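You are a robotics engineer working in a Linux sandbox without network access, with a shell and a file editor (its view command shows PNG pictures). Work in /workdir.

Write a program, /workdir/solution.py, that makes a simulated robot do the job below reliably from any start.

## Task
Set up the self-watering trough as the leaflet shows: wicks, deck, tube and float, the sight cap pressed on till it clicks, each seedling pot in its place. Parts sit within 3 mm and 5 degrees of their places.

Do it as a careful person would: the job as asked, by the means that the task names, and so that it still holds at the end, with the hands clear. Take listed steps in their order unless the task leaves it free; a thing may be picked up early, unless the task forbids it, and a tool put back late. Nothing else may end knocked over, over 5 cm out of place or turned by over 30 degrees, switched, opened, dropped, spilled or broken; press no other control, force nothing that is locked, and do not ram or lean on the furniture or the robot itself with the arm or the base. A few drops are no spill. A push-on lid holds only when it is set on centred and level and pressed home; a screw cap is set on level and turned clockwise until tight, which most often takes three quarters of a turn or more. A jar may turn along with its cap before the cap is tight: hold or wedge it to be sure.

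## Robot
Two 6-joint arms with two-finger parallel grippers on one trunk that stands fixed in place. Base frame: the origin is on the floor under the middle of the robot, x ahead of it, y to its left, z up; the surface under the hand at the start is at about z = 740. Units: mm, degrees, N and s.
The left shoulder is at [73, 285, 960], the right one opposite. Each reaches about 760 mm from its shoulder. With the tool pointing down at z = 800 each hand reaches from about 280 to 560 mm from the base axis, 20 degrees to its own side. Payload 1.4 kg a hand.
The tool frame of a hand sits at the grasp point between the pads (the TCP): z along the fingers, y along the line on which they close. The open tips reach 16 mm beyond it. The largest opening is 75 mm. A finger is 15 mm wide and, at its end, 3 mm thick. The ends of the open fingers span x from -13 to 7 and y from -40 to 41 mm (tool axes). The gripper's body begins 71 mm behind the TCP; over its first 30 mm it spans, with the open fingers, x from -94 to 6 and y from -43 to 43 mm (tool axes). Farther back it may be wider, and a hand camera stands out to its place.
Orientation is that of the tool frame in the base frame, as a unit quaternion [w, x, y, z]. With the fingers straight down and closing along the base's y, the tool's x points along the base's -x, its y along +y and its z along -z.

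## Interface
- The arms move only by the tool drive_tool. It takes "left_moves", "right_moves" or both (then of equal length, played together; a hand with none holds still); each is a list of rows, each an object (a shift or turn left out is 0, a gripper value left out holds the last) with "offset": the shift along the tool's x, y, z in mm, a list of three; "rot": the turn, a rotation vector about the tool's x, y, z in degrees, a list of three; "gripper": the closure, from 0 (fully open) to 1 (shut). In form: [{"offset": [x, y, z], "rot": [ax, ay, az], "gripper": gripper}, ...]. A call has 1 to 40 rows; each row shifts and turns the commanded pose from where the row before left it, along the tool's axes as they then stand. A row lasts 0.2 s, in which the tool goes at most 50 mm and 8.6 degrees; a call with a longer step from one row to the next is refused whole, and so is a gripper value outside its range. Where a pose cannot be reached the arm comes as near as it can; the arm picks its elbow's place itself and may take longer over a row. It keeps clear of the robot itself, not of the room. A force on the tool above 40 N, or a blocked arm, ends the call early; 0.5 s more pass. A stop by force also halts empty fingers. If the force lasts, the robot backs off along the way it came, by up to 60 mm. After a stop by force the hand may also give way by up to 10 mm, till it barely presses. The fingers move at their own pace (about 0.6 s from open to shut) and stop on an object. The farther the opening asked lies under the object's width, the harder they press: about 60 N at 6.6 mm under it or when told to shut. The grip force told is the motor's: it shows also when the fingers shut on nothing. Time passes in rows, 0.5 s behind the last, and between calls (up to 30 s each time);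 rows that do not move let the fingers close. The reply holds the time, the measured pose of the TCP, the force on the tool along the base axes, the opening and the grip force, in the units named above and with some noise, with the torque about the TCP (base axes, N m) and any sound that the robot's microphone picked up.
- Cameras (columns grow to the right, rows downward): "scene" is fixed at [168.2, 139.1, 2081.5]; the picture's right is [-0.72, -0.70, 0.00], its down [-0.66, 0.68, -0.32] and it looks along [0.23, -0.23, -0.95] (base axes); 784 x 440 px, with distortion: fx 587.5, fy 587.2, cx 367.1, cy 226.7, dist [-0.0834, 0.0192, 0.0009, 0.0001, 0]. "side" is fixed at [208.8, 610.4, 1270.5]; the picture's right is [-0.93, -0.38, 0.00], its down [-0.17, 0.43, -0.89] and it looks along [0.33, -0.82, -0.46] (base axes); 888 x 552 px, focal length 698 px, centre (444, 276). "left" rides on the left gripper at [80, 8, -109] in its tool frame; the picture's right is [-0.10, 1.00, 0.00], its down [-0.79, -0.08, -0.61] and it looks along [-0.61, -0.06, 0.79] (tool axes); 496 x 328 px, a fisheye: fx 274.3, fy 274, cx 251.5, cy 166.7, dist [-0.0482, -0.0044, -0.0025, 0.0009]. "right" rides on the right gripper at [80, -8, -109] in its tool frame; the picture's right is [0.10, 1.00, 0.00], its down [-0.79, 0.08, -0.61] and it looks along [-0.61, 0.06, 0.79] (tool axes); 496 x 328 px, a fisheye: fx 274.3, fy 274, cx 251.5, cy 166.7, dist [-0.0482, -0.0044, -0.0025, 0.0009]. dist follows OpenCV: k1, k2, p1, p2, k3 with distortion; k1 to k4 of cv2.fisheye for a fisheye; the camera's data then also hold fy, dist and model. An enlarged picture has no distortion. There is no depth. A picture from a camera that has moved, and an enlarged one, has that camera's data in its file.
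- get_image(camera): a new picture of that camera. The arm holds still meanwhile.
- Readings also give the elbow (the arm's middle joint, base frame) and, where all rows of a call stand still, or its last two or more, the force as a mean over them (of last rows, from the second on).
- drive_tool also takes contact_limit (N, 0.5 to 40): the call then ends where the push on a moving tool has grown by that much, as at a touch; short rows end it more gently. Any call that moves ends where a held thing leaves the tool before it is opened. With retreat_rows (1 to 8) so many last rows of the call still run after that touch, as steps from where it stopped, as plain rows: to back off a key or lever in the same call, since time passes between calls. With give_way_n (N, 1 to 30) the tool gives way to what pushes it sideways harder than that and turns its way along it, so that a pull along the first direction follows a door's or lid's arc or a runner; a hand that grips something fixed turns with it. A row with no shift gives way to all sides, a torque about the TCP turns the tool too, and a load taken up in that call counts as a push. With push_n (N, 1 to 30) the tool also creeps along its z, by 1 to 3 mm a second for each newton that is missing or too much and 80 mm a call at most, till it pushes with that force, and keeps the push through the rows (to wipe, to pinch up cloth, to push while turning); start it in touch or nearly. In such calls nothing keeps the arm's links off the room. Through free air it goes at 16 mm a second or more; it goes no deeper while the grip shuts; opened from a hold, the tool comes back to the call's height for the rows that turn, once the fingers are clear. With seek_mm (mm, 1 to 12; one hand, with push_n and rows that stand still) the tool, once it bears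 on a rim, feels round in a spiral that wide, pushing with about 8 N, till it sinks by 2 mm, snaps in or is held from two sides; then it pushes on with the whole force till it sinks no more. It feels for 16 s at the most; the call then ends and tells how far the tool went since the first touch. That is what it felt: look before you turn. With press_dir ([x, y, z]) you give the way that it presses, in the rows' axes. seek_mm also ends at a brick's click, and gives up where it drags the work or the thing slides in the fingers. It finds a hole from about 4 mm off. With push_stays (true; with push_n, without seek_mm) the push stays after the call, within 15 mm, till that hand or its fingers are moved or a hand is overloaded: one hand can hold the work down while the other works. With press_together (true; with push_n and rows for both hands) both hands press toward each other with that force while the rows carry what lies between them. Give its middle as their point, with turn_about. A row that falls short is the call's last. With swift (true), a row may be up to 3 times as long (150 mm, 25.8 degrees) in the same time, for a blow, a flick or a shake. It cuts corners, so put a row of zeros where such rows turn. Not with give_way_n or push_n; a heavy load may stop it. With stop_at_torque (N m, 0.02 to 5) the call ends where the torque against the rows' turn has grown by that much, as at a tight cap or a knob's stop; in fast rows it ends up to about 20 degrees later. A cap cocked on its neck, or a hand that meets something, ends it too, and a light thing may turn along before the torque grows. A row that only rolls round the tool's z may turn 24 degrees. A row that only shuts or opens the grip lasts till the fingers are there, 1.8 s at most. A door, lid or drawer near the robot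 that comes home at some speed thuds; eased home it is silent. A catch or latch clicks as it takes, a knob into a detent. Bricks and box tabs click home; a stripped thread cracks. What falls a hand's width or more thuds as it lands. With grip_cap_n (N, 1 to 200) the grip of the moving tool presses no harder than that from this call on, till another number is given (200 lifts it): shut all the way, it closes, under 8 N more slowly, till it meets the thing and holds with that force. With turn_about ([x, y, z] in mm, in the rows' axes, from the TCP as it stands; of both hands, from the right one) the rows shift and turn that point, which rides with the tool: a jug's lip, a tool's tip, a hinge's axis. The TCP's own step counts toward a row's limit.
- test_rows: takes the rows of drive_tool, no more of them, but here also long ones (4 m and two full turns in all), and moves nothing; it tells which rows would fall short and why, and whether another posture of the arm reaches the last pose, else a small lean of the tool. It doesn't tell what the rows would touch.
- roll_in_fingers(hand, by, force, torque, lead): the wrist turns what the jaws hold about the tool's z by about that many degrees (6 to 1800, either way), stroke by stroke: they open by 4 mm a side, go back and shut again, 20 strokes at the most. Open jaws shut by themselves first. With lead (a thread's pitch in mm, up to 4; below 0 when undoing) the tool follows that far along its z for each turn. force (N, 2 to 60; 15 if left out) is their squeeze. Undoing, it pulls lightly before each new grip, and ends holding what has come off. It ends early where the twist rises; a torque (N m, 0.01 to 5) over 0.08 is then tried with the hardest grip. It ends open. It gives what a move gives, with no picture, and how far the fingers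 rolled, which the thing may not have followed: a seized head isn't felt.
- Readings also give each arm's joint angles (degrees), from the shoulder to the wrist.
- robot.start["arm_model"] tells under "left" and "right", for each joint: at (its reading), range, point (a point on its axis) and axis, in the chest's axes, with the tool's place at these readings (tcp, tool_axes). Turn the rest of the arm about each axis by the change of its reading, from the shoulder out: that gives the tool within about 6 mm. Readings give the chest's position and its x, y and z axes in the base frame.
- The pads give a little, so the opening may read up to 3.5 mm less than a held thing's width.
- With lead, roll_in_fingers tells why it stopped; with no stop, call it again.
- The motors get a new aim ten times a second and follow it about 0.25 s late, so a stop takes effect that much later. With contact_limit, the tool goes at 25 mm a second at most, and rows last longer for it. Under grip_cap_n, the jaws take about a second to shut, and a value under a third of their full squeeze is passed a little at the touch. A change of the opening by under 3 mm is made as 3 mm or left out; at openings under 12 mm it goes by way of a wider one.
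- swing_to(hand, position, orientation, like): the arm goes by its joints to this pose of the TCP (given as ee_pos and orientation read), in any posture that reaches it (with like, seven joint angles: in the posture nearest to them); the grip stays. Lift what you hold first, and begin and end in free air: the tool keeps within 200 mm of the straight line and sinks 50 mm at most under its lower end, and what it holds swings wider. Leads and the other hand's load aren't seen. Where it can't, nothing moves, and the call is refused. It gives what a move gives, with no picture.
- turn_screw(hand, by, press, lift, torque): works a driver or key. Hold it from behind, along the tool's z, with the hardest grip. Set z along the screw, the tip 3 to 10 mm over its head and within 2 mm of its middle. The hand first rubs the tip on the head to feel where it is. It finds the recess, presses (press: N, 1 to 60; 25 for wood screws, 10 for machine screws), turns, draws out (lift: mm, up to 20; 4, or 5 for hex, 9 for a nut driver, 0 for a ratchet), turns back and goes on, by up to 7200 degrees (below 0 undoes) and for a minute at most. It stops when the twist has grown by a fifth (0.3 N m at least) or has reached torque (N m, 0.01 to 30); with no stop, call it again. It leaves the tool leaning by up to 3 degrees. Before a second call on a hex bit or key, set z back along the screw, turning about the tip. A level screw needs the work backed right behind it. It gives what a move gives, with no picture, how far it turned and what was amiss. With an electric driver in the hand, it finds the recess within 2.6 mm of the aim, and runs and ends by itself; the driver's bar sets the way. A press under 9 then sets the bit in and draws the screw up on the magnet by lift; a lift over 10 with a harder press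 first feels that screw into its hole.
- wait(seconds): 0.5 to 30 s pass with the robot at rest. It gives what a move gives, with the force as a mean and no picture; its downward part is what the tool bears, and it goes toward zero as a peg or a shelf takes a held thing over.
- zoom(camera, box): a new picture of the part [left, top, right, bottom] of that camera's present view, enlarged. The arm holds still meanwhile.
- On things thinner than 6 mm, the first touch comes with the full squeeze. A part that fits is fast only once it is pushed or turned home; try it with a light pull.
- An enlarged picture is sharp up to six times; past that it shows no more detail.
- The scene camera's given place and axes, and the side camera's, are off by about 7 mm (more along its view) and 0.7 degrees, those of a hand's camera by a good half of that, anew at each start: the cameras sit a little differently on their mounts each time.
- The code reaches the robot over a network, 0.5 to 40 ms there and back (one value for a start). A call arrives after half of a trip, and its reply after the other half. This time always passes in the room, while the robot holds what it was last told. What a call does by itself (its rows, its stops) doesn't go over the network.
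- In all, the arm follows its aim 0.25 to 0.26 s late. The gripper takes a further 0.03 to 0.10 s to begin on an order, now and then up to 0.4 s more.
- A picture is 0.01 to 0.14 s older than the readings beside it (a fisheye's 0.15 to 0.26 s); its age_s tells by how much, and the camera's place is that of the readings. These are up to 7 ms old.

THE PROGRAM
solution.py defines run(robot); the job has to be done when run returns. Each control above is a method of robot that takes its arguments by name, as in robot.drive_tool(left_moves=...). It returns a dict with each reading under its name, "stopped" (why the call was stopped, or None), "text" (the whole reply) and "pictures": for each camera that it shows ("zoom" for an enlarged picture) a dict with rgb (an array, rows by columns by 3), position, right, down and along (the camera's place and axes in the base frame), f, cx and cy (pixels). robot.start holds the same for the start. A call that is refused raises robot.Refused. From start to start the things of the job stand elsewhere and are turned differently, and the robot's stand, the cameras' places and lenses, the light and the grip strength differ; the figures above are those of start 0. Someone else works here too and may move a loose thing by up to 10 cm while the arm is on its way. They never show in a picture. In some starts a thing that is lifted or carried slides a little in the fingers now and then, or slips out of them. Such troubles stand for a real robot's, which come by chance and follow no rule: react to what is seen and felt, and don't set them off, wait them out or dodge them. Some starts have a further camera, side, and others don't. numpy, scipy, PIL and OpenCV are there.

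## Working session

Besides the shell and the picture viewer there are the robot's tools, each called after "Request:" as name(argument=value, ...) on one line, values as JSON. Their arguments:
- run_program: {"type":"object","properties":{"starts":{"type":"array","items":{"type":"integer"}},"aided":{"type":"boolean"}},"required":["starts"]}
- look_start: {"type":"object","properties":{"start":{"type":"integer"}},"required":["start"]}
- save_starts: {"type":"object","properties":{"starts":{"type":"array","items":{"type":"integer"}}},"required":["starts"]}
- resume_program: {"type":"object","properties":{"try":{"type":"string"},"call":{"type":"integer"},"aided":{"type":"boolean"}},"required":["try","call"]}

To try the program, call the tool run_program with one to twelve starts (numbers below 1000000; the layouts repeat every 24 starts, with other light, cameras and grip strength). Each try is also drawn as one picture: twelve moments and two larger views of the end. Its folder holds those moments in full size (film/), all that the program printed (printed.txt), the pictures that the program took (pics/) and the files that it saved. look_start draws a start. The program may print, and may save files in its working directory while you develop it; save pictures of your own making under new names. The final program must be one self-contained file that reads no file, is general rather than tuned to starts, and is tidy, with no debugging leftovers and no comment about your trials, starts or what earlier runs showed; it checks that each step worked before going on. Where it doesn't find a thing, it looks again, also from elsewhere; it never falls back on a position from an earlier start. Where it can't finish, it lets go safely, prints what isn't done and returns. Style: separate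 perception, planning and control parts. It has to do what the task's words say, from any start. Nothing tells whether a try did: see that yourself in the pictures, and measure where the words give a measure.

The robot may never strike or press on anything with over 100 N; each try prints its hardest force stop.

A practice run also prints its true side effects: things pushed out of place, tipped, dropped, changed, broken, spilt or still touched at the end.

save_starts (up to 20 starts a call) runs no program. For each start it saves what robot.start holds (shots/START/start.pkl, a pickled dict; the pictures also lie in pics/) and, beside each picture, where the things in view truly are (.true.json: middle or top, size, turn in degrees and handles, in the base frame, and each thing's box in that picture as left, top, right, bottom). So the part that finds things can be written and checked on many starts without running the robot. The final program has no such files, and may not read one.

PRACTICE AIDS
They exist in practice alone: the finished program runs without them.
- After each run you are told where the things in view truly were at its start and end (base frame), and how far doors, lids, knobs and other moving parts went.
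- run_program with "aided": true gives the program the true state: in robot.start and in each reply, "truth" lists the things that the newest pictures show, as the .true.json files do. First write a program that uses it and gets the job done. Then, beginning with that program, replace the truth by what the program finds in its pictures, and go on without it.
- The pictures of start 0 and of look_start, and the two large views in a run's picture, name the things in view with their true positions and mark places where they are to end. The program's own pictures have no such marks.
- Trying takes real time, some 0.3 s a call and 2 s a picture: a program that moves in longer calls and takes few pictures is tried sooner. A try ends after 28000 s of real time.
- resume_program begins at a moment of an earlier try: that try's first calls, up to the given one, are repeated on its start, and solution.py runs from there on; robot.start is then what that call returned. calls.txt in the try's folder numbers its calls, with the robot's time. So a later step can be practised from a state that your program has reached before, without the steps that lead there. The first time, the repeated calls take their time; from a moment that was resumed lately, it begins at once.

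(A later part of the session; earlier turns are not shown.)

```bash
cd /workdir; cp -r src cache/src_041; cat dev/ed.py; cat > dev/e_tmp.py <<'EOF'
from ed import *
A,B,C,D,E,T,F,H,I,J='a_geometry b_parts c_edges d_belief e_survey e_teyes f_plan h_hand i_handle j_job'.split()
def s(f,a,b):
    p=f'/workdir/src/{f}.py'; t=open(p).read(); assert t.count(a)==1,(f,t.count(a),a); open(p,'w').write(t.replace(a,b))

s(A,'''        bent = np.arccos(np.clip((span ** 2 - upper ** 2 - fore ** 2) / (2 * upper * fore), -1, np.cos(self.LEAST_BEND * DEG)))
''','''        cosine = (span ** 2 - upper ** 2 - fore ** 2) / (2 * upper * fore)
        bent = np.arccos(np.clip(cosine, -1, np.cos(self.LEAST_BEND * DEG)))
''')
s(A,'''def apply(T, X):
''','''def apply(T, X):
    """Points X of the frame T, in the frame that T is given in."""
''')
s(A,'''def twist_between(A, B):
''','''def twist_between(A, B):
    """The shift and the turn, along A's axes, that take the pose A to B."""
''')
s(A,'''def blend(A, B, s):
''','''def blend(A, B, s):
    """The pose at the share s of the way from A to B."""
''')
s(A,'''def drum(r0, z0, r1, z1, x=0.0):
''','''def drum(r0, z0, r1, z1, x=0.0):
    """Planes of an upright cone between two circles."""
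''')
s(A,'''    def angles(self, reading):
''','''    def angles(self, reading):
        """The six moving joints' angles from a reading of seven."""
''')
s(A,'''    def bound(self, centre, radius):
''','''    def bound(self, centre, radius):
        """Sets the ball that encloses the shape."""
''')
s(A,'''def wrap(angle):
    return (angle + 180) % 360 - 180


''','') if 'wrap(' not in ''.join(open(f'/workdir/src/{f}.py').read() for f in (B,C,D,E,T,F,H,I,J)) else None

s(B,'''FINGER = [(16, -5, 2.6), (1.5, -18, 5.3), (-12, -30, 7.6), (-37.5, -57, 18.3), (-57, -92, 26)]    # z, back edge, thickness
''','''# a finger's sections in the tool frame: z, x of the back edge, thickness
FINGER = [(16, -5, 2.6), (1.5, -18, 5.3), (-12, -30, 7.6), (-37.5, -57, 18.3), (-57, -92, 26)]
''')
s(B,'''    lines = [((5.84, 2.9, 14.5), (5.78, 6.86, -7.5), (0, -1, 0), 0), ((6.12, 9.34, -16.5), (6.06, 18.24, -37.5), (0, -1, 0), 0),
             ((6.5, 0.3, 14.0), (6.5, 1.5, 14.0), (-1, 0, -1), 0), ((-17.9, 0.12, 1.5), (-44.1, 1.9, -27.5), (0, 1, 0), 30),
             ((-5.4, 0.12, 15.0), (-11.8, 0.12, 8.5), (0, 1, 0), 30), ((3.5, 0.12, 15.6), (-3.5, 0.12, 15.6), (0, 1, 0), 60)]
''','''    lines = [((5.84, 2.9, 14.5), (5.78, 6.86, -7.5), (0, -1, 0), 0),
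             ((6.12, 9.34, -16.5), (6.06, 18.24, -37.5), (0, -1, 0), 0),
             ((6.5, 0.3, 14.0), (6.5, 1.5, 14.0), (-1, 0, -1), 0),
             ((-17.9, 0.12, 1.5), (-44.1, 1.9, -27.5), (0, 1, 0), 30),
             ((-5.4, 0.12, 15.0), (-11.8, 0.12, 8.5), (0, 1, 0), 30),
             ((3.5, 0.12, 15.6), (-3.5, 0.12, 15.6), (0, 1, 0), 60)]
''')
s(B,'''    return side_grasps(height, width, (60, 65, 70, 90, 105, 120, 130, 140, -40, -45, -50, -60, -75, -90, -105, -120), 90, 0.5)
''','''    tilts = (60, 65, 70, 90, 105, 120, 130, 140, -40, -45, -50, -60, -75, -90, -105, -120)
    return side_grasps(height, width, tilts, 90, 0.5)
''')
s(B,'''def side_grasps(height, width, tilts, best=20, penalty=0.0, azimuths=(0,)):
''','''def side_grasps(height, width, tilts, best=20, penalty=0.0, azimuths=(0,)):
    """Grasps with the pads on a part's sides; tilts far from the `best` one cost more."""
''')
s(B,'''    def __init__(self, name, shape, grasps=(), steps=(), slabs=(), squeeze=15, reversible=False, two_ended=False, far_shape=None):
        self.name, self.shape, self.grasps, self.squeeze = name, shape, grasps, squeeze
        self.steps, self.slabs = steps, slabs
        self.reversible, self.two_ended = reversible, two_ended      # either end will do; the ends look nearly alike
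        self.round, self.far_shape, self.screen, self.evidence = bool(steps), far_shape or shape, shape, 0.4
        self.height = max(row[-1] for row in steps or slabs)
        self.radius = max(r for r, _ in steps) if steps else max(np.hypot(abs(x) + a, abs(y) + b) for x, y, a, b, _ in slabs)
        self.spare = max(10.5 - self.radius, 0)      # a thin part that lies is held this much higher, to keep the tips off the table
''','''    def __init__(self, name, shape, grasps=(), steps=(), slabs=(), squeeze=15,
                 reversible=False, two_ended=False, far_shape=None):
        self.name, self.shape, self.grasps, self.squeeze = name, shape, grasps, squeeze
        self.steps, self.slabs, self.round = steps, slabs, bool(steps)
        self.reversible = reversible                 # either end will do
        self.two_ended = two_ended                   # the ends differ, but look nearly alike
        self.far_shape = far_shape or shape          # how it looks to the scene camera
        self.height = max(row[-1] for row in steps or slabs)
        self.radius = max([r for r, _ in steps] + [np.hypot(abs(x) + a, abs(y) + b) for x, y, a, b, _ in slabs])
        self.spare = max(10.5 - self.radius, 0)      # a thin part that lies is held higher, for the fingertips' sake
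''')
s(B,'''TUBE = Kind("tube", tube_shape(), side_grasps(58, 24, UPRIGHT) + cross_grasps(55, 24), steps=[(12, 70)], squeeze=25, reversible=True)
''','''TUBE = Kind("tube", tube_shape(), side_grasps(58, 24, UPRIGHT) + cross_grasps(55, 24),
            steps=[(12, 70)], squeeze=25, reversible=True)
''')
s(B,'''CAP = Kind("sight cap", cap_shape(0.74), side_grasps(28, 26.5, UPRIGHT + (60, 65, 70), 35) + side_grasps(38, 26.5, (45, 50, 55), 35, 0.5)
           + cross_grasps(28, 26.5)[3:] + end_grasps(50, 2), steps=[(15, 50)], squeeze=35, two_ended=True, far_shape=cap_shape(3.4))
''','''CAP = Kind("sight cap", cap_shape(0.74), side_grasps(28, 26.5, UPRIGHT + (60, 65, 70), 35)
           + side_grasps(38, 26.5, (45, 50, 55), 35, 0.5) + cross_grasps(28, 26.5)[3:] + end_grasps(50, 2),
           steps=[(15, 50)], squeeze=35, two_ended=True, far_shape=cap_shape(3.4))
''')
s(B,'''def hand_shape(gap):
''','''def hand_shape(gap):
    """The fingers and the gripper's body as solids that hide things from the hand's camera."""
''')

s(C,'''def saturate(response):
''','''def saturate(response):
    """Limits an edge's strength, so that strong edges don't outweigh the rest of an outline."""
''')
s(C,'''def camera_pose(picture):
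''','''def camera_pose(picture):
    """The camera's frame: x to the picture's right, y down, z along the view."""
''')
s(D,'''    def expect(self, viewer, node):
''','''    def expect(self, viewer, node):
        """The node's pose in the viewer's frame, and the covariance of its twist."""
''')
s(D,'''    def update(self, viewer, node, fit):
''','''    def update(self, viewer, node, fit):
        """Takes in a fit of the node in the viewer's picture."""
''')
s(D,'''    def moved(self, told, q):
''','''    def moved(self, told, q):
        """Takes in new readings; the farther a joint has turned, the less is known of its play."""
''')
s(D,'''        """Start the estimate afresh."""''','''        """Starts the estimate afresh."""''')
s(D,'''    def zoom(self, low, high):
''','''    def zoom(self, low, high):
        """An enlarged picture between two corners of the plain one."""
''')

s(E,'''        image, inside = (cv2.warpPerspective(a.astype(np.float32), H, size, flags=cv2.INTER_LINEAR | cv2.WARP_INVERSE_MAP)
                         for a in (view.rgb, inside))
''','''        flags = cv2.INTER_LINEAR | cv2.WARP_INVERSE_MAP
        image, inside = (cv2.warpPerspective(a.astype(np.float32), H, size, flags=flags) for a in (view.rgb, inside))
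''')
s(E,'''    return View(dict(rgb=rgb, f=f, cx=centre[0] + 0.5, cy=centre[1] + 0.5, position=eye, right=axes[0], down=axes[1], along=axes[2]))
''','''    return View(dict(rgb=rgb, f=f, cx=centre[0] + 0.5, cy=centre[1] + 0.5,
                     position=eye, right=axes[0], down=axes[1], along=axes[2]))
''')
s(E,'''    `plausible` gives, for a pose, the spots that are worth scoring and a head start for each. `eye` is the camera's pose.
''','''    `plausible` gives, for a pose, the spots that are worth scoring and a head start for each.
    `eye` is the camera's pose.
''')
s(E,'''        return lookup(self.bare, self.pixels(ring_points(kind.radius + 35, 0, n=12) + apply(pose, kind.shape.centre))).mean()
''','''        ring = ring_points(kind.radius + 35, 0, n=12) + apply(pose, kind.shape.centre)
        return lookup(self.bare, self.pixels(ring)).mean()
''')
s(E,'''    def explain(self, kind, pose):
''','''    def explain(self, kind, pose):
        """Puts what the picture shows at this place down to a known part."""
''')
s(E,'''        spots = self.origin + self.CELL * np.moveaxis(np.indices((*(EXTENT / self.CELL).astype(int), 1)), 0, -1)[:, :, 0]
        pixels = survey.pixels(spots)
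''','''        cells = np.moveaxis(np.indices((*(EXTENT / self.CELL).astype(int), 1)), 0, -1)[:, :, 0]
        pixels = survey.pixels(self.origin + self.CELL * cells)
''')
s(E,'''        self.field = self.CELL * ndimage.distance_transform_edt(self.CELL * np.arange(60) > height[..., None]).astype(np.float32)
''','''        air = self.CELL * np.arange(60) > height[..., None]
        self.field = self.CELL * ndimage.distance_transform_edt(air).astype(np.float32)
''')
s(E,'''        return sum(weight for place, weight in self.refuted if np.linalg.norm(apply(pose, self.kind.shape.centre) - place) < 25)
''','''        middle = apply(pose, self.kind.shape.centre)
        return sum(weight for place, weight in self.refuted if np.linalg.norm(middle - place) < 25)
''')
s(E,'''        if self.leaflet.state != "lost" and (np.abs(apply(inv(self.leaflet.pose), middle)[:2] - (0, 150)) < (210, 150)).all():
            return False
''','''        on_leaflet = (np.abs(apply(inv(self.leaflet.pose), middle)[:2] - (0, 150)) < (210, 150)).all()
        if on_leaflet and self.leaflet.state != "lost":
            return False
''')
s(E,'''        hidden = [t.kind.screen.hides(apply(inv(t.pose), points), apply(inv(t.pose), eye), 1.0) for t in self.standing(without)]
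''','''        hidden = [t.kind.shape.hides(apply(inv(t.pose), points), apply(inv(t.pose), eye), 1.0)
                  for t in self.standing(without)]
''')
s(E,'''            fits = [(fit, survey.eye @ fit.pose) for fit in attempt() if fit and fit.score > least]
            fits = [(fit.score + 0.1 * survey.alone(kind, pose) - 0.1 * (np.linalg.norm(pose[:2, 3] - near[:2]) / 620) ** 2, fit)
                    for fit, pose in fits if thing.refutations(pose) < 1 and self.fits_with(thing, pose)]
            if fits:
                return self._adopt(survey, viewer, thing, max(fits, key=lambda f: f[0])[1])
''','''            rated = []
            for fit in filter(None, attempt()):
                pose = survey.eye @ fit.pose
                if fit.score > least and thing.refutations(pose) < 1 and self.fits_with(thing, pose):
                    far = np.linalg.norm(pose[:2, 3] - near[:2]) / 620
                    rated.append((fit.score + 0.1 * survey.alone(kind, pose) - 0.1 * far ** 2, fit))
            if rated:
                return self._adopt(survey, viewer, thing, max(rated, key=lambda r: r[0])[1])
''')
s(E,'''    def _search(self, survey, viewer, thing):
''','''    def _search(self, survey, viewer, thing):
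        """Looks for a lost thing in the plan view, first in the way that it most often rests."""
''')
s(E,'''    def _adopt(self, survey, viewer, thing, fit):
        pose, kind = survey.eye @ fit.pose, thing.kind
        if kind.round and pose[2, 2] < 0.7:
            pose = frame(turn_onto(pose[:3, 2], pose[:3, 2] * (1, 1, 0)) @ pose[:3, :3], (*pose[:2, 3], TABLE + kind.radius))
        else:
            in_block = kind is FLOAT and self.block.state == "loose" and np.linalg.norm(pose[:2, 3] - self.block.middle[:2]) < 55
            pose = flat_pose(*pose[:2, 3], TABLE + 5 * in_block, heading(pose[:3, 0]))
''','''    def _adopt(self, survey, viewer, thing, fit):
        """Takes a fit for the thing, which rests on the table or in the block."""
        pose, kind = survey.eye @ fit.pose, thing.kind
        if kind.round and pose[2, 2] < 0.7:
            levelled = turn_onto(pose[:3, 2], pose[:3, 2] * (1, 1, 0)) @ pose[:3, :3]
            pose = frame(levelled, (*pose[:2, 3], TABLE + kind.radius))
        else:
            at_block = self.block.state == "loose" and np.linalg.norm(pose[:2, 3] - self.block.middle[:2]) < 55
            pose = flat_pose(*pose[:2, 3], TABLE + 5 * (kind is FLOAT and at_block), heading(pose[:3, 0]))
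''')
s(E,'''    SURE = {TROUGH''','''    # the least score of a fit in the plan view
    SURE = {TROUGH''')
s(E,'''    def stand_in(self, thing):
''','''    def stand_in(self, thing):
        """What is measured to learn where the thing is."""
''')
s(E,'''    def standing(self, without=()):
''','''    def standing(self, without=()):
        """The things whose places are known and that no hand holds."""
''')

s(T,'''        fits = [fit_shape(view, shape, T @ F, adjoint(inv(F)) @ covariance @ adjoint(inv(F)).T, screens) for F in (np.eye(4), flip)]
''','''        fits = [fit_shape(view, shape, T @ F, adjoint(inv(F)) @ covariance @ adjoint(inv(F)).T, screens)
                for F in (np.eye(4), flip)]
''')
s(T,'''            if (fit and fit.count >= 25 and fit.seen > in_sight and fit.found > 0.65 and fit.score > 0.3 and fit.surprise(T, covariance) < 15
                    and thing.refutations(eye @ fit.pose) < 2 and self.bench.fits_with(thing, eye @ fit.pose)):
''','''            clear = fit and fit.count >= 25 and fit.seen > in_sight and fit.found > 0.65 and fit.score > 0.3
            if (clear and fit.surprise(T, covariance) < 15 and thing.refutations(eye @ fit.pose) < 2
                    and self.bench.fits_with(thing, eye @ fit.pose)):
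''')
s(T,'(t.kind.screen, back @ t.pose','(t.kind.shape, back @ t.pose')
s(T,'(t.kind.screen, inv(eye)','(t.kind.shape, inv(eye)')
s(T,'best.found < thing.kind.evidence + 0.1 * surprising','best.found < (0.5 if surprising else 0.4)')

s(F,'''DETOURS = ((0, 0), (35, 0), (70, 0), (0, -50), (70, -50), (35, 60), (110, 0), (110, 60), (170, 140))      # higher, farther back
''','''# ways to try round an obstacle: so much higher, and so much farther back
DETOURS = ((0, 0), (35, 0), (70, 0), (0, -50), (70, -50), (35, 60), (110, 0), (110, 60), (170, 140))
''')
s(F,'''        camera, upper = poses[..., :3, :] @ (85, 0, -116, 1) - points[..., 1, :], unit(points[..., 2, :] - points[..., 1, :])
''','''        camera = poses[..., :3, :] @ (85, 0, -116, 1) - points[..., 1, :]
        upper = unit(points[..., 2, :] - points[..., 1, :])
''')
s(F,'''        return [Site(shifted(self.pose, drop * UP), self.rise - drop, self.play, penalty, self, drop) for drop, penalty in self.drops]
''','''        return [Site(shifted(self.pose, drop * UP), self.rise - drop, self.play, penalty, self, drop)
                for drop, penalty in self.drops]
''')
s(F,'''        self.hand, self.grasp, self.source, self.target, self.take, self.leave = hand, grasp, source, target, take, leave
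''','''        self.hand, self.grasp = hand, grasp
        self.source, self.target, self.take, self.leave = source, target, take, leave
''')
s(F,'''def opening(grasp, site):
''','''def opening(grasp, site):
    """The gap between the fingers as they come to a site or leave it."""
''')
s(F,'''    """For each site and each option (hand, grasp): the least cost of holding the part there, and the tool's pose for it."""
''','''    """For each site and option (hand, grasp): the least cost of holding the part there, and the tool's pose for it."""
''')
s(F,'''        chosen = []
        for i in np.argsort(-clear, kind="stable"):
            if clear[i] > (20 if kind.round else 10) and all(np.abs(spots[i] - spots[j]).max() > (70 if lying else 45) for j in chosen):
                chosen.append(i)
        sites += [Site(poses[i], penalty=((FAR - clear[i]) / 12) ** 2 + 3 * (kind is FLOAT and not lying)) for i in chosen]
''','''        chosen = []
        for i in np.argsort(-clear, kind="stable"):
            if clear[i] > least_clear and all(np.abs(spots[i] - spots[j]).max() > spacing for j in chosen):
                chosen.append(i)
        sites += [Site(poses[i], penalty=((FAR - clear[i]) / 12) ** 2 + 3 * unsteady) for i in chosen]
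''')
s(F,'''    sites = []
    for R in turns:
''','''    least_clear, spacing, unsteady = 20 if kind.round else 10, 70 if lying else 45, kind is FLOAT and not lying
    sites = []
    for R in turns:
''')
s(F,'''    return [Site(shifted(kind.turned_round(thing.pose, turn + skew), max(kind.spare, 2 * bool(skew)) * UP), rise, play, penalty)
            for turn in (0, 180)[:1 + kind.reversible] for skew, play, penalty in ways]
''','''    return [Site(shifted(kind.turned_round(thing.pose, turn + skew), max(kind.spare, 2 * bool(skew)) * UP),
                 rise, play, penalty) for turn in (0, 180)[:1 + kind.reversible] for skew, play, penalty in ways]
''')
s(F,'''    poses = shifted(pose, np.array([up * UP + share * rise * back for up in (rise, rise + 25, 30) for share in (0.9, 0.5, 0)]))
''','''    shifts = [up * UP + share * rise * back for up in (rise, rise + 25, 30) for share in (0.9, 0.5, 0)]
    poses = shifted(pose, np.array(shifts))
''')
s(F,'''        room, options = self.room(thing, *without), self.options(thing.kind)
        cost, hops = best_route(room, options, thing.kind, sources_of(room, thing), targets)
        if cost > self.GOOD and not direct:
            cost, hops = best_route(room, options, thing.kind, sources_of(room, thing), targets, self.stops(room, thing))
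''','''        """The cheapest hops of a thing to one of the targets, as if some other things weren't there: (cost, hops)."""
        room, options = self.room(thing, *without), self.options(thing.kind)
        sources = sources_of(room, thing)
        cost, hops = best_route(room, options, thing.kind, sources, targets)
        if cost > self.GOOD and not direct:
            cost, hops = best_route(room, options, thing.kind, sources, targets, self.stops(room, thing))
''')
s(F,'''            movable = [t for t in self.bench.standing([thing]) if t.state == "loose" and t.kind.grasps and t.kind is not FLOAT]
''','''            movable = [t for t in self.bench.standing([thing])
                       if t.state == "loose" and t.kind.grasps and t.kind is not FLOAT]
''')
s(F,'''                cost_away, blocker, away = min((self._clearing(t, thing, free_hops) for t in blockers), key=lambda r: r[0])
''','''                cost_away, blocker, away = min((self._clearing(t, free_hops) for t in blockers), key=lambda r: r[0])
''')
s(F,'def _clearing(self, blocker, thing, hops):','def _clearing(self, blocker, hops):')
s(F,'''        """Up to three (hand, tool pose) from which a hand's camera sees the points, from different sides; the best first."""
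''','''        """Up to three (hand, tool pose) from which a camera sees the points from different sides; the best first."""
''')
s(F,'''            costs = (np.arccos(-sights[:, 2]) / DEG / 35) ** 2 + np.abs(turn) / 120 + 2 * farther - 2 * slope + (q[:, 4] / 45) ** 2
''','''            slant = np.arccos(-sights[:, 2]) / DEG
            costs = (slant / 35) ** 2 + np.abs(turn) / 120 + 2 * farther - 2 * slope + (q[:, 4] / 45) ** 2
''')
s(F,'''        return [first] + sorted([*ends, *grid], key=lambda p: np.linalg.norm(p - first) - 200 * any(p is end for end in ends))
''','''        places = [(np.linalg.norm(p - first) - 200, p) for p in ends] + [(np.linalg.norm(p - first), p) for p in grid]
        return [first] + [p for _, p in sorted(places, key=lambda place: place[0])]
''')
s(F,'''        busy = np.vstack([apply(pose, [(0, 0, 0), (85, 0, -116), (-50, 0, -76)]) for hop in hops for pose in (hop.take, hop.leave)]
''','''        hand_corners = [(0, 0, 0), (85, 0, -116), (-50, 0, -76)]
        busy = np.vstack([apply(pose, hand_corners) for hop in hops for pose in (hop.take, hop.leave)]
''')
s(F,'''            site.penalty += (max(170 - apart, 0) / 40) ** 2 + (np.linalg.norm(site.pose[:3, 3] - blocker.middle) / 300) ** 2
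        cost, away = best_route(room, self.options(blocker.kind), blocker.kind, sources_of(room, blocker), sites) if sites else (np.inf, [])
''','''            way = np.linalg.norm(site.pose[:3, 3] - blocker.middle)
            site.penalty += (max(170 - apart, 0) / 40) ** 2 + (way / 300) ** 2
        if not sites:
            return np.inf, blocker, []
        cost, away = best_route(room, self.options(blocker.kind), blocker.kind, sources_of(room, blocker), sites)
''')
s(F,'''    GOOD = 2 * HOP_COST + 2
''','''    GOOD = 2 * HOP_COST + 2      # a route that costs no more than this isn't worth bettering
''')
s(F,'''    def distance(self, points, table=True):
''','''    def distance(self, points, table=True):
        """How far the points are from the nearest obstacle."""
''')

s(H,'''        """Follows joint angles, one set a row, as the motors are to read them; tells whether the arm got near their end."""
''','''        """Follows joint angles, a set a row, as the motors are to read them; tells whether the arm got near the end."""
''')
s(H,'''            if np.linalg.norm(miss) < within and np.linalg.norm(twist_between(self.pose, pose)[3:]) < max(within, 0.8) * DEG:
''','''            askew = np.linalg.norm(twist_between(self.pose, pose)[3:])
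            if np.linalg.norm(miss) < within and askew < max(within, 0.8) * DEG:
''')
s(H,'''        """Passes through stages (true pose, force), leading the soft joints so that a point of the tool exerts that force."""
''','''        """Passes through stages (true pose, force), leading the soft joints so that a tool's point exerts the force."""
''')
s(H,'''            n = int(max(np.linalg.norm(d[:3]) / 2, np.linalg.norm(d[3:]) / (1.5 * DEG), np.linalg.norm(next_force - force) / 2.1, 2)) + 1
''','''            shift, turn, push = (np.linalg.norm(v) for v in (d[:3], d[3:], next_force - force))
            n = int(max(shift / 2, turn / (1.5 * DEG), push / 2.1, 2)) + 1
''')
s(H,'''    @property
    def force(self):
        return np.array(self.reply[self.side + "_force"])

''','')
s(H,'''        self.held = self.held_gap = None
        self.clicked = self.registered = False
''','''        self.held = self.held_gap = None
        self.clicked = False         # a click was heard while it moved
        self.registered = False      # its camera has seen a known thing
''')
s(I,'''        """Measures a loose thing and its neighbours, the plainest first; tells what `Eyes.measure` tells of the thing."""
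''','''        """Measures a loose thing and its neighbours, the plainest first; tells what `Eyes.measure` tells of it."""
''')
s(I,'''            within = 110 if thing.kind.round else 160
            for hand, pose in self.planner.viewpoints(self.hands, ring_points(60, 15, n=8) + point, 2.6 * within)[:2 if n < 3 else 1]:
''','''            views = self.planner.viewpoints(self.hands, ring_points(60, 15, n=8) + point, 2.6 * within)
            for hand, pose in views[:2 if n < 3 else 1]:
''')
s(I,'''        for n, point in enumerate(self.planner.search_places(thing)):
''','''        within = 110 if thing.kind.round else 160
        for n, point in enumerate(self.planner.search_places(thing)):
''')
s(I,'''        return self.holding_at(hand, frame(rot(np.cross(UP, way) * lean * DEG), seat.pose[:3, 3] + out * clear + height * UP))
''','''        foot = seat.pose[:3, 3] + out * clear + height * UP
        return self.holding_at(hand, frame(rot(np.cross(UP, way) * lean * DEG), foot))
''')
s(I,'''        """Works a part through a snug opening: its low side catches the rim, and it is righted while drawn against it."""
''','''        """Works a part through a snug opening: its low side catches the rim, and it is righted against that."""
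''')
s(I,'''        """Checks in one picture that the things still sit in their places, and looks closer where it doesn't show that."""
''','''        """Checks in one picture that the things still sit in their places, and looks closer where that isn't clear."""
''')
s(I,'''    def balls(self, hand):
''','''    def balls(self, hand):
        """Balls that outline the hand and its load."""
''')
s(I,'''    def travel(self, hand, pose, gap=None):
''','''    def travel(self, hand, pose, gap=None):
        """Brings a hand to a pose, once the other one is out of the way."""
''')
s(I,'''    def take(self, thing, hop):
''','''    def take(self, thing, hop):
        """Comes down round the thing, correcting by sight on the way, grips it and lifts it."""
''')
s(I,'''    def release(self, hand, site):
''','''    def release(self, hand, site):
        """Opens the fingers and draws them up."""
''')
s(I,'''    def hold_over(self, hand, seat, height):
''','''    def hold_over(self, hand, seat, height):
        """The tool's pose that holds the part `height` over its seat."""
''')
s(I,'''    def look_in(self, hand, seat):
''','''    def look_in(self, hand, seat):
        """Measures the held part and what it is to enter in one picture."""
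''')
s(J,'''        """Brings the held part to where its hop ends; where that fails again and again, it is set down to be taken anew."""
''','''        """Brings the held part to where its hop ends; if that keeps failing, it is set down to be taken anew."""
''')
s(J,'''    def work(self):
''','''    def work(self):
        """Goes on till all is done and checked, or till one part has used up the patience."""
''')
EOF
cd dev && python3 e_tmp.py && cd .. && grep -n '.\{121,\}' src/*.py; grep -n "\.screen\b\|evidence\|\.force\b" src/*.py dev/log.py | cut -c1-140
```

```text
def sub(p,a,b):
    p='/workdir/src/'+p.replace('src/',''); s=open(p).read(); assert s.count(a)==1,(p,a,s.count(a)); open(p,'w').write(s.replace(a,b))
def between(p,a,b,new):
    p='/workdir/src/'+p.replace('src/',''); s=open(p).read(); i=s.index(a); j=s.index(b,i) if b else len(s); open(p,'w').write(s[:i]+new+s[j:])
dev/log.py:19:            screens=[(next((t.kind.name for t in self.bench.things if t.kind.screen is s),'hand'),p,g) for s,p,g in screens]),
dev/log.py:45:_trace(Handler,'lower',None,lambda s,h,se,z,w=0:f"to {z} w{w} {_rel(se,h.held)} F {h.force}")
dev/log.py:46:_trace(Hand,'bear',None,lambda s,st,p:f"load {st[-1][1]} miss {apply(s.pose,p)-apply(st[-1][0],p)} turn {_dg(twist_between(st[
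dev/log.py:51:_trace(Handler,'release',lambda s,h,si:f"F {h.force}")
dev/log.py:56:    P(f"    settle {_S['calls']-c} left {self.pose[:3,:3]@d[:3]} {np.linalg.norm(d[3:])/DEG:.1f} F {self.force}")
dev/log.py:63:    _pk.dump(dict(call=_S['calls'],side=self.side,q0=q0,goal=path[-1],n=len(path),told=self.tool.told,aim=self.aim,lead=self.l
```

```bash
cd /workdir; sed -i 's/t.kind.screen is s/t.kind.shape is s/' dev/log.py
sed -i '3a Hand.force=property(lambda s:np.array(s.reply[s.side+"_force"]))' dev/log.py
cat > dev/build.py <<'EOF'
import glob,sys,base64,os
src='\n\n\n'.join(open(f).read().strip('\n') for f in sorted(glob.glob('/workdir/src/*.py')))+'\n'
for f in sys.argv[1:]:
    src+='\n\n'+(f"STATE={base64.b64encode(open(f,'rb').read())!r}" if os.path.basename(f).startswith('ck') else open(f).read())
open('/workdir/solution.py','w').write(src.rstrip()+'\n'); compile(src,'s','exec')
EOF
python3 dev/build.py
cat > dev/lint.py <<'EOF'
import ast,re,collections,builtins
src=open('/workdir/solution.py').read(); tree=ast.parse(src)
names=collections.Counter(); attrs=collections.Counter()
for n in ast.walk(tree):
    if isinstance(n,ast.Name) and isinstance(n.ctx,ast.Load): names[n.id]+=1
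    if isinstance(n,ast.Attribute) and isinstance(n.ctx,ast.Load): attrs[n.attr]+=1
glob=set(dir(builtins))
for n in tree.body:
    if isinstance(n,(ast.FunctionDef,ast.ClassDef)):
        glob.add(n.name)
        if not names[n.name]: print('unused',n.name)
    if isinstance(n,(ast.Import,ast.ImportFrom)):
        for a in n.names:
            glob.add(a.asname or a.name)
            if not names[a.asname or a.name]: print('unused import',a.name)
    if isinstance(n,ast.Assign):
        for t in ast.walk(n):
            if isinstance(t,ast.Name) and isinstance(t.ctx,ast.Store):
                glob.add(t.id)
                if not names[t.id]: print('unused const',t.id)
    if isinstance(n,ast.ClassDef):
        for m in n.body:
            if isinstance(m,ast.FunctionDef) and not attrs[m.name] and not m.name.startswith('__'): print('unused method',n.name,m.name)
for n in ast.walk(tree):
    if isinstance(n,ast.Attribute) and isinstance(n.ctx,ast.Store) and not attrs[n.attr]: print('unused attr',n.attr)
def funcs():
    for n in tree.body:
        if isinstance(n,ast.FunctionDef): yield n
        if isinstance(n,ast.ClassDef): yield from (m for m in n.body if isinstance(m,ast.FunctionDef))
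for f in funcs():
    st={x.id for x in ast.walk(f) if isinstance(x,ast.Name) and isinstance(x.ctx,ast.Store)}|{a.arg for a in ast.walk(f) if isinstance(a,ast.arg)}
    st|={x.name for x in ast.walk(f) if isinstance(x,(ast.FunctionDef,ast.ExceptHandler)) and x is not f and x.name}
    ld={x.id for x in ast.walk(f) if isinstance(x,ast.Name) and isinstance(x.ctx,ast.Load)}
    if st-ld-{'_','self'}: print('unused local',f.name,st-ld-{'_','self'})
    if ld-st-glob: print('UNDEFINED',f.name,ld-st-glob)
print(len(src.splitlines()),'lines; longest',max(map(len,src.splitlines())), 'triple blanks',len(re.findall(r'\n{4,}',src)))
EOF
python3 dev/lint.py; python3 -c "import solution"; grep -n "open(\|pickle\|start [0-9]\|trial\|earlier\|TODO\|debug" solution.py
```

```text
unused method View rays
2521 lines; longest 120 triple blanks 0
2013:    def open(self, gap):
2170:            hand.open(gap)
2209:        hand.open(min(hand.gap + 2 * site.play + 1, FULL_GAP))
2409:                hand.open(gap)
```

```bash
cd /workdir/dev; cat > e_tmp.py <<'EOF'
from ed import *
between('c_edges.py','    def rays(self, pixels):','    def holds(self, pixels','')
EOF
python3 e_tmp.py; cd ..; python3 dev/build.py; python3 dev/lint.py; python3 dev/build.py dev/log.py
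```

```text
2517 lines; longest 120 triple blanks 0
```

Request:
run_program(starts=[23020,343281,644363,441998,288783,614947])

```text
start 23020: the program ran to its end; ended at 546 s after 347 calls; force stops 0; side effects: none; picture: runs/042_start23020/film.png
truly, at the start (base frame, mm): watering trough middle [538.0, -90.0, 771.0], turned -90.0 degrees; clay wick middle [470.0, -32.0, 758.0], turned 152.0 degrees; clay wick middle [575.0, 74.0, 758.0], turned -13.0 degrees; clay wick middle [344.0, -336.0, 758.0], turned 16.0 degrees; pot deck middle [415.0, 194.0, 754.0], turned 172.0 degrees; level tube middle [624.0, -288.0, 775.0], turned -42.0 degrees; level float middle [358.0, -113.0, 789.0], turned -90.0 degrees; pink seedling pot middle [357.0, -394.0, 787.0], turned -71.0 degrees; yellow seedling pot middle [291.0, -188.0, 787.0], turned -94.0 degrees; blue seedling pot middle [412.0, -233.0, 787.0], turned 100.0 degrees; sight cap middle [439.0, -117.0, 755.0], turned 116.0 degrees; parts block middle [358.0, -70.0, 748.0], turned -90.0 degrees; filter screen middle [438.0, -515.0, 757.0], turned -90.0 degrees; valve wheel middle [348.0, -565.0, 753.0], turned -90.0 degrees; filter bowl middle [533.0, -530.0, 767.0], turned -90.0 degrees; address label middle [463.0, 440.0, 815.0], turned -90.0 degrees
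truly, at the end (base frame, mm): watering trough middle [538.0, -90.0, 771.0], turned -90.0 degrees; clay wick middle [537.0, -130.0, 766.0], turned 152.0 degrees; clay wick middle [538.0, 8.0, 766.0], turned 67.0 degrees; clay wick middle [537.0, -50.0, 766.0], turned 56.0 degrees; pot deck middle [537.0, -90.0, 804.0], turned -90.0 degrees; level tube middle [538.0, -188.0, 783.0], turned -27.0 degrees; level float middle [538.0, -188.0, 792.0], turned -109.0 degrees; pink seedling pot middle [538.0, 7.0, 812.0], turned -35.0 degrees; yellow seedling pot middle [536.0, -49.0, 812.0], turned -75.0 degrees; blue seedling pot middle [537.0, -129.0, 812.0], turned 160.0 degrees; sight cap middle [538.0, -188.0, 835.0], turned 172.0 degrees; plant carton right bottom flap middle [336.0, 635.0, 744.0], turned to -0.0 degrees (shut 90.0, open 0.0); plant carton back bottom flap middle [332.0, 670.0, 751.0], turned to 0.0 degrees (shut 90.0, open 0.0); valve wheel middle [348.0, -565.0, 753.0], turned -90.0 degrees; pressure gauge middle [358.0, -650.0, 755.0], turned -65.0 degrees; address label middle [463.0, 440.0, 815.0], turned -90.0 degrees
truly, parts that move: plant carton right bottom flap turns from 90 (shut) to 0 (open) degrees: -0 at the start, -0 to -0 on the way, -0 at the end; plant carton back bottom flap turns from 90 (shut) to 0 (open) degrees: 0 at the start, 0 to 0 on the way, 0 at the end
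Trouble: the deck isn't where it was
The trough is set up.

start 343281: the program ran to its end; ended at 532 s after 342 calls; force stops 0; side effects: none; picture: runs/042_start343281/film.png
truly, at the start (base frame, mm): watering trough middle [468.0, -188.0, 771.0], turned 78.0 degrees; clay wick middle [348.0, -364.0, 758.0], turned 121.0 degrees; clay wick middle [492.0, 11.0, 758.0], turned -14.0 degrees; clay wick middle [567.0, -169.0, 758.0], turned -166.0 degrees; pot deck middle [502.0, 156.0, 754.0], turned -28.0 degrees; level tube middle [357.0, -265.0, 775.0], turned 88.0 degrees; level float middle [358.0, -163.0, 789.0], turned -90.0 degrees; pink seedling pot middle [502.0, -495.0, 787.0], turned 125.0 degrees; yellow seedling pot middle [613.0, -284.0, 787.0], turned 21.0 degrees; blue seedling pot middle [348.0, -446.0, 787.0], turned 154.0 degrees; sight cap middle [625.0, -155.0, 755.0], turned -97.0 degrees; parts block middle [358.0, -120.0, 748.0], turned -90.0 degrees; valve wheel middle [348.0, -615.0, 753.0], turned -90.0 degrees; filter screen middle [438.0, -565.0, 757.0], turned -90.0 degrees; pressure gauge middle [358.0, -700.0, 755.0], turned -65.0 degrees; filter bowl middle [533.0, -580.0, 767.0], turned -90.0 degrees
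truly, at the end (base frame, mm): watering trough middle [468.0, -188.0, 771.0], turned 78.0 degrees; clay wick middle [459.0, -227.0, 766.0], turned 142.0 degrees; clay wick middle [447.0, -284.0, 766.0], turned -44.0 degrees; clay wick middle [476.0, -148.0, 766.0], turned -156.0 degrees; pot deck middle [468.0, -188.0, 804.0], turned 77.0 degrees; level tube middle [489.0, -93.0, 783.0], turned 106.0 degrees; level float middle [489.0, -92.0, 792.0], turned -81.0 degrees; pink seedling pot middle [446.0, -283.0, 812.0], turned 75.0 degrees; yellow seedling pot middle [460.0, -226.0, 812.0], turned 61.0 degrees; blue seedling pot middle [476.0, -148.0, 812.0], turned -125.0 degrees; sight cap middle [489.0, -93.0, 835.0], turned 135.0 degrees; plant carton back bottom flap middle [332.0, 620.0, 751.0], turned to 0.0 degrees (shut 90.0, open 0.0); plant carton right bottom flap middle [336.0, 585.0, 744.0], turned to -0.0 degrees (shut 90.0, open 0.0); valve wheel middle [348.0, -615.0, 753.0], turned -90.0 degrees; plant carton front bottom flap middle [332.0, 770.0, 742.0], turned to 0.0 degrees (shut 90.0, open 0.0); pressure gauge middle [358.0, -700.0, 755.0], turned -65.0 degrees
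truly, parts that move: plant carton back bottom flap turns from 90 (shut) to 0 (open) degrees: 0 at the start, 0 to 0 on the way, 0 at the end; plant carton right bottom flap turns from 90 (shut) to 0 (open) degrees: -0 at the start, -0 to -0 on the way, -0 at the end; plant carton right wall turns from 90 (shut) to 0 (open) degrees: 2 at the start, 2 to 2 on the way, 2 at the end; plant carton front bottom flap turns from 90 (shut) to 0 (open) degrees: 0 at the start, 0 to 0 on the way, 0 at the end; plant carton back wall turns from 90 (shut) to 0 (open) degrees: 178 at the start, 178 to 178 on the way, 178 at the end
Trouble: the deck isn't where it was
The trough is set up.

start 644363: the program ran to its end; ended at 545 s after 369 calls; force stops 0; side effects: none; picture: runs/042_start644363/film.png
truly, at the start (base frame, mm): watering trough middle [546.0, -180.0, 771.0], turned 88.0 degrees; clay wick middle [391.0, -94.0, 758.0], turned 85.0 degrees; clay wick middle [465.0, 238.0, 758.0], turned 3.0 degrees; clay wick middle [426.0, -262.0, 758.0], turned -135.0 degrees; pot deck middle [501.0, 134.0, 754.0], turned 3.0 degrees; level tube middle [466.0, -296.0, 775.0], turned -97.0 degrees; level float middle [327.0, -215.0, 789.0], turned -89.0 degrees; pink seedling pot middle [417.0, -203.0, 787.0], turned -122.0 degrees; yellow seedling pot middle [464.0, -372.0, 787.0], turned -154.0 degrees; blue seedling pot middle [319.0, -365.0, 787.0], turned -77.0 degrees; sight cap middle [393.0, -449.0, 755.0], turned 2.0 degrees; parts block middle [326.0, -172.0, 748.0], turned -89.0 degrees; filter screen middle [438.0, -565.0, 757.0], turned -90.0 degrees; valve wheel middle [348.0, -615.0, 753.0], turned -90.0 degrees; filter bowl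 middle [533.0, -580.0, 767.0], turned -90.0 degrees
truly, at the end (base frame, mm): watering trough middle [546.0, -180.0, 771.0], turned 88.0 degrees; clay wick middle [545.0, -221.0, 766.0], turned 65.0 degrees; clay wick middle [547.0, -140.0, 766.0], turned -57.0 degrees; clay wick middle [542.0, -278.0, 766.0], turned -34.0 degrees; pot deck middle [545.0, -180.0, 804.0], turned 88.0 degrees; level tube middle [550.0, -83.0, 783.0], turned -78.0 degrees; level float middle [550.0, -82.0, 792.0], turned -91.0 degrees; pink seedling pot middle [540.0, -278.0, 812.0], turned 169.0 degrees; yellow seedling pot middle [544.0, -219.0, 812.0], turned -84.0 degrees; blue seedling pot middle [547.0, -139.0, 812.0], turned 14.0 degrees; sight cap middle [550.0, -83.0, 835.0], turned 126.0 degrees; plant carton back bottom flap middle [332.0, 620.0, 751.0], turned to 0.0 degrees (shut 90.0, open 0.0); plant carton right bottom flap middle [336.0, 585.0, 744.0], turned to -0.0 degrees (shut 90.0, open 0.0); valve wheel middle [348.0, -615.0, 753.0], turned -90.0 degrees; pressure gauge middle [358.0, -700.0, 755.0], turned -65.0 degrees; plant carton front bottom flap middle [332.0, 770.0, 742.0], turned to 0.0 degrees (shut 90.0, open 0.0)
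truly, parts that move: plant carton back bottom flap turns from 90 (shut) to 0 (open) degrees: 0 at the start, 0 to 0 on the way, 0 at the end; plant carton right bottom flap turns from 90 (shut) to 0 (open) degrees: -0 at the start, -0 to -0 on the way, -0 at the end; plant carton front bottom flap turns from 90 (shut) to 0 (open) degrees: 0 at the start, 0 to 0 on the way, 0 at the end; plant carton right wall turns from 90 (shut) to 0 (open) degrees: 2 at the start, 2 to 2 on the way, 2 at the end; plant carton right top flap turns from 90 (shut) to 0 (open) degrees: -0 at the start, -0 to -0 on the way, -0 at the end
Trouble: the sight cap slipped out of the fingers
Trouble: the blue pot slipped out of the fingers
The trough is set up.

start 441998: the program ran to its end; ended at 576 s after 385 calls; force stops 0; side effects: none; picture: runs/042_start441998/film.png
truly, at the start (base frame, mm): watering trough middle [568.0, -158.0, 771.0], turned -94.0 degrees; clay wick middle [296.0, -125.0, 758.0], turned -163.0 degrees; clay wick middle [389.0, -311.0, 758.0], turned -19.0 degrees; clay wick middle [419.0, -134.0, 758.0], turned 129.0 degrees; pot deck middle [550.0, 129.0, 754.0], turned -99.0 degrees; level tube middle [576.0, -337.0, 775.0], turned 46.0 degrees; level float middle [358.0, -213.0, 789.0], turned -90.0 degrees; pink seedling pot middle [458.0, -264.0, 787.0], turned 126.0 degrees; yellow seedling pot middle [571.0, -436.0, 787.0], turned 167.0 degrees; blue seedling pot middle [357.0, -397.0, 787.0], turned -47.0 degrees; sight cap middle [267.0, -421.0, 755.0], turned 8.0 degrees; parts block middle [358.0, -170.0, 748.0], turned -90.0 degrees; address label middle [463.0, 340.0, 815.0], turned -90.0 degrees; label feeder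 middle [489.0, 340.0, 777.0], turned -90.0 degrees; filter screen middle [438.0, -615.0, 757.0], turned -90.0 degrees
truly, at the end (base frame, mm): watering trough middle [568.0, -158.0, 771.0], turned -94.0 degrees; clay wick middle [575.0, -61.0, 766.0], turned 138.0 degrees; clay wick middle [565.0, -198.0, 766.0], turned -9.0 degrees; clay wick middle [571.0, -118.0, 766.0], turned 109.0 degrees; pot deck middle [567.0, -158.0, 804.0], turned -94.0 degrees; level tube middle [562.0, -257.0, 783.0], turned 57.0 degrees; level float middle [562.0, -256.0, 792.0], turned -100.0 degrees; pink seedling pot middle [574.0, -59.0, 812.0], turned 135.0 degrees; yellow seedling pot middle [569.0, -118.0, 812.0], turned -123.0 degrees; blue seedling pot middle [566.0, -199.0, 812.0], turned 43.0 degrees; sight cap middle [562.0, -257.0, 835.0], turned -175.0 degrees; plant carton back bottom flap middle [332.0, 570.0, 751.0], turned to 0.0 degrees (shut 90.0, open 0.0); plant carton right bottom flap middle [336.0, 535.0, 744.0], turned to -0.0 degrees (shut 90.0, open 0.0); plant carton front bottom flap middle [332.0, 720.0, 742.0], turned to 0.0 degrees (shut 90.0, open 0.0); valve wheel middle [348.0, -665.0, 753.0], turned -90.0 degrees; plant carton left bottom flap middle [336.0, 755.0, 748.0], turned to 0.0 degrees (shut 90.0, open 0.0)
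truly, parts that move: plant carton back bottom flap turns from 90 (shut) to 0 (open) degrees: 0 at the start, 0 to 0 on the way, 0 at the end; plant carton right bottom flap turns from 90 (shut) to 0 (open) degrees: -0 at the start, -0 to -0 on the way, -0 at the end; plant carton front bottom flap turns from 90 (shut) to 0 (open) degrees: 0 at the start, 0 to 0 on the way, 0 at the end; plant carton left bottom flap turns from 90 (shut) to 0 (open) degrees: 0 at the start, 0 to 0 on the way, 0 at the end
Trouble: the deck isn't where it was
The trough is set up.

start 288783: the program ran to its end; ended at 549 s after 360 calls; force stops 0; side effects: none; picture: runs/042_start288783/film.png
truly, at the start (base frame, mm): watering trough middle [574.0, -131.0, 771.0], turned -95.0 degrees; clay wick middle [489.0, -196.0, 758.0], turned -80.0 degrees; clay wick middle [350.0, -158.0, 758.0], turned -115.0 degrees; clay wick middle [492.0, -10.0, 758.0], turned -89.0 degrees; pot deck middle [482.0, 161.0, 754.0], turned 156.0 degrees; level tube middle [448.0, -330.0, 775.0], turned -167.0 degrees; level float middle [408.0, -113.0, 789.0], turned -90.0 degrees; pink seedling pot middle [362.0, -277.0, 787.0], turned 146.0 degrees; yellow seedling pot middle [480.0, -66.0, 787.0], turned 87.0 degrees; blue seedling pot middle [462.0, -449.0, 787.0], turned -115.0 degrees; sight cap middle [561.0, -322.0, 755.0], turned -67.0 degrees; parts block middle [408.0, -70.0, 748.0], turned -90.0 degrees; filter screen middle [488.0, -515.0, 757.0], turned -90.0 degrees; valve wheel middle [398.0, -565.0, 753.0], turned -90.0 degrees; filter bowl middle [583.0, -530.0, 767.0], turned -90.0 degrees
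truly, at the end (base frame, mm): watering trough middle [574.0, -131.0, 771.0], turned -95.0 degrees; clay wick middle [577.0, -91.0, 766.0], turned -70.0 degrees; clay wick middle [570.0, -171.0, 766.0], turned -134.0 degrees; clay wick middle [582.0, -33.0, 766.0], turned -44.0 degrees; pot deck middle [573.0, -131.0, 804.0], turned -95.0 degrees; level tube middle [565.0, -228.0, 783.0], turned -149.0 degrees; level float middle [565.0, -228.0, 792.0], turned -119.0 degrees; pink seedling pot middle [580.0, -32.0, 812.0], turned -174.0 degrees; yellow seedling pot middle [576.0, -91.0, 812.0], turned 107.0 degrees; blue seedling pot middle [568.0, -172.0, 812.0], turned 79.0 degrees; sight cap middle [565.0, -228.0, 835.0], turned 175.0 degrees; valve wheel middle [398.0, -565.0, 753.0], turned -90.0 degrees; pressure gauge middle [408.0, -650.0, 755.0], turned -65.0 degrees; plant carton right bottom flap middle [386.0, 635.0, 744.0], turned to -0.0 degrees (shut 90.0, open 0.0); plant carton back bottom flap middle [382.0, 670.0, 751.0], turned to 0.0 degrees (shut 90.0, open 0.0)
truly, parts that move: plant carton back bottom flap turns from 90 (shut) to 0 (open) degrees: 0 at the start, 0 to 0 on the way, 0 at the end; plant carton right bottom flap turns from 90 (shut) to 0 (open) degrees: -0 at the start, -0 to -0 on the way, -0 at the end
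Trouble: the blue pot slipped out of the fingers
The trough is set up.

start 614947: the program ran to its end; ended at 634 s after 389 calls; force stops 0; side effects: none; picture: runs/042_start614947/film.png
truly, at the start (base frame, mm): watering trough middle [675.0, -133.0, 771.0], turned 97.0 degrees; clay wick middle [552.0, -255.0, 758.0], turned 4.0 degrees; clay wick middle [453.0, -256.0, 758.0], turned -146.0 degrees; clay wick middle [586.0, 45.0, 758.0], turned -34.0 degrees; pot deck middle [571.0, 164.0, 754.0], turned 3.0 degrees; level tube middle [518.0, 32.0, 775.0], turned 178.0 degrees; level float middle [444.0, -132.0, 789.0], turned -92.0 degrees; pink seedling pot middle [459.0, -358.0, 787.0], turned 10.0 degrees; yellow seedling pot middle [446.0, -458.0, 787.0], turned -127.0 degrees; blue seedling pot middle [554.0, -322.0, 787.0], turned 167.0 degrees; sight cap middle [374.0, -48.0, 755.0], turned 62.0 degrees; parts block middle [445.0, -89.0, 748.0], turned -92.0 degrees; address label middle [563.0, 440.0, 815.0], turned -90.0 degrees; plant carton right bottom flap middle [436.0, 635.0, 744.0], turned to -0.0 degrees (shut 90.0, open 0.0); label feeder middle [589.0, 440.0, 777.0], turned -90.0 degrees; plant carton back bottom flap middle [432.0, 670.0, 751.0], turned to 0.0 degrees (shut 90.0, open 0.0)
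truly, at the end (base frame, mm): watering trough middle [675.0, -133.0, 771.0], turned 97.0 degrees; clay wick middle [687.0, -230.0, 766.0], turned 14.0 degrees; clay wick middle [680.0, -173.0, 766.0], turned -139.0 degrees; clay wick middle [670.0, -93.0, 766.0], turned -33.0 degrees; pot deck middle [674.0, -132.0, 804.0], turned 97.0 degrees; level tube middle [662.0, -36.0, 783.0], turned 174.0 degrees; level float middle [662.0, -36.0, 792.0], turned -69.0 degrees; pink seedling pot middle [459.0, -358.0, 787.0], turned 10.0 degrees; yellow seedling pot middle [446.0, -458.0, 787.0], turned -127.0 degrees; blue seedling pot middle [554.0, -322.0, 787.0], turned 167.0 degrees; sight cap middle [374.0, -48.0, 755.0], turned 62.0 degrees; plant carton right bottom flap middle [436.0, 635.0, 744.0], turned to -0.0 degrees (shut 90.0, open 0.0); plant carton back bottom flap middle [432.0, 670.0, 751.0], turned to 0.0 degrees (shut 90.0, open 0.0)
truly, parts that move: plant carton right bottom flap turns from 90 (shut) to 0 (open) degrees: -0 at the start, -0 to -0 on the way, -0 at the end; plant carton back bottom flap turns from 90 (shut) to 0 (open) degrees: 0 at the start, 0 to 0 on the way, 0 at the end
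Trouble: the arm can't bring the wick to its place as it is held
Trouble: the tube isn't where it was
Trouble: the trough may have been moved
Trouble: the sight cap isn't where it was
Trouble: the sight cap isn't where it was
Trouble: the sight cap isn't where it was
Trouble: the sight cap isn't where it was
Trouble: the sight cap isn't where it was
Trouble: the sight cap isn't where it was
Trouble: the sight cap isn't where it was
Trouble: the sight cap isn't where it was
Not done: sight cap, yellow pot, pink pot, blue pot
```

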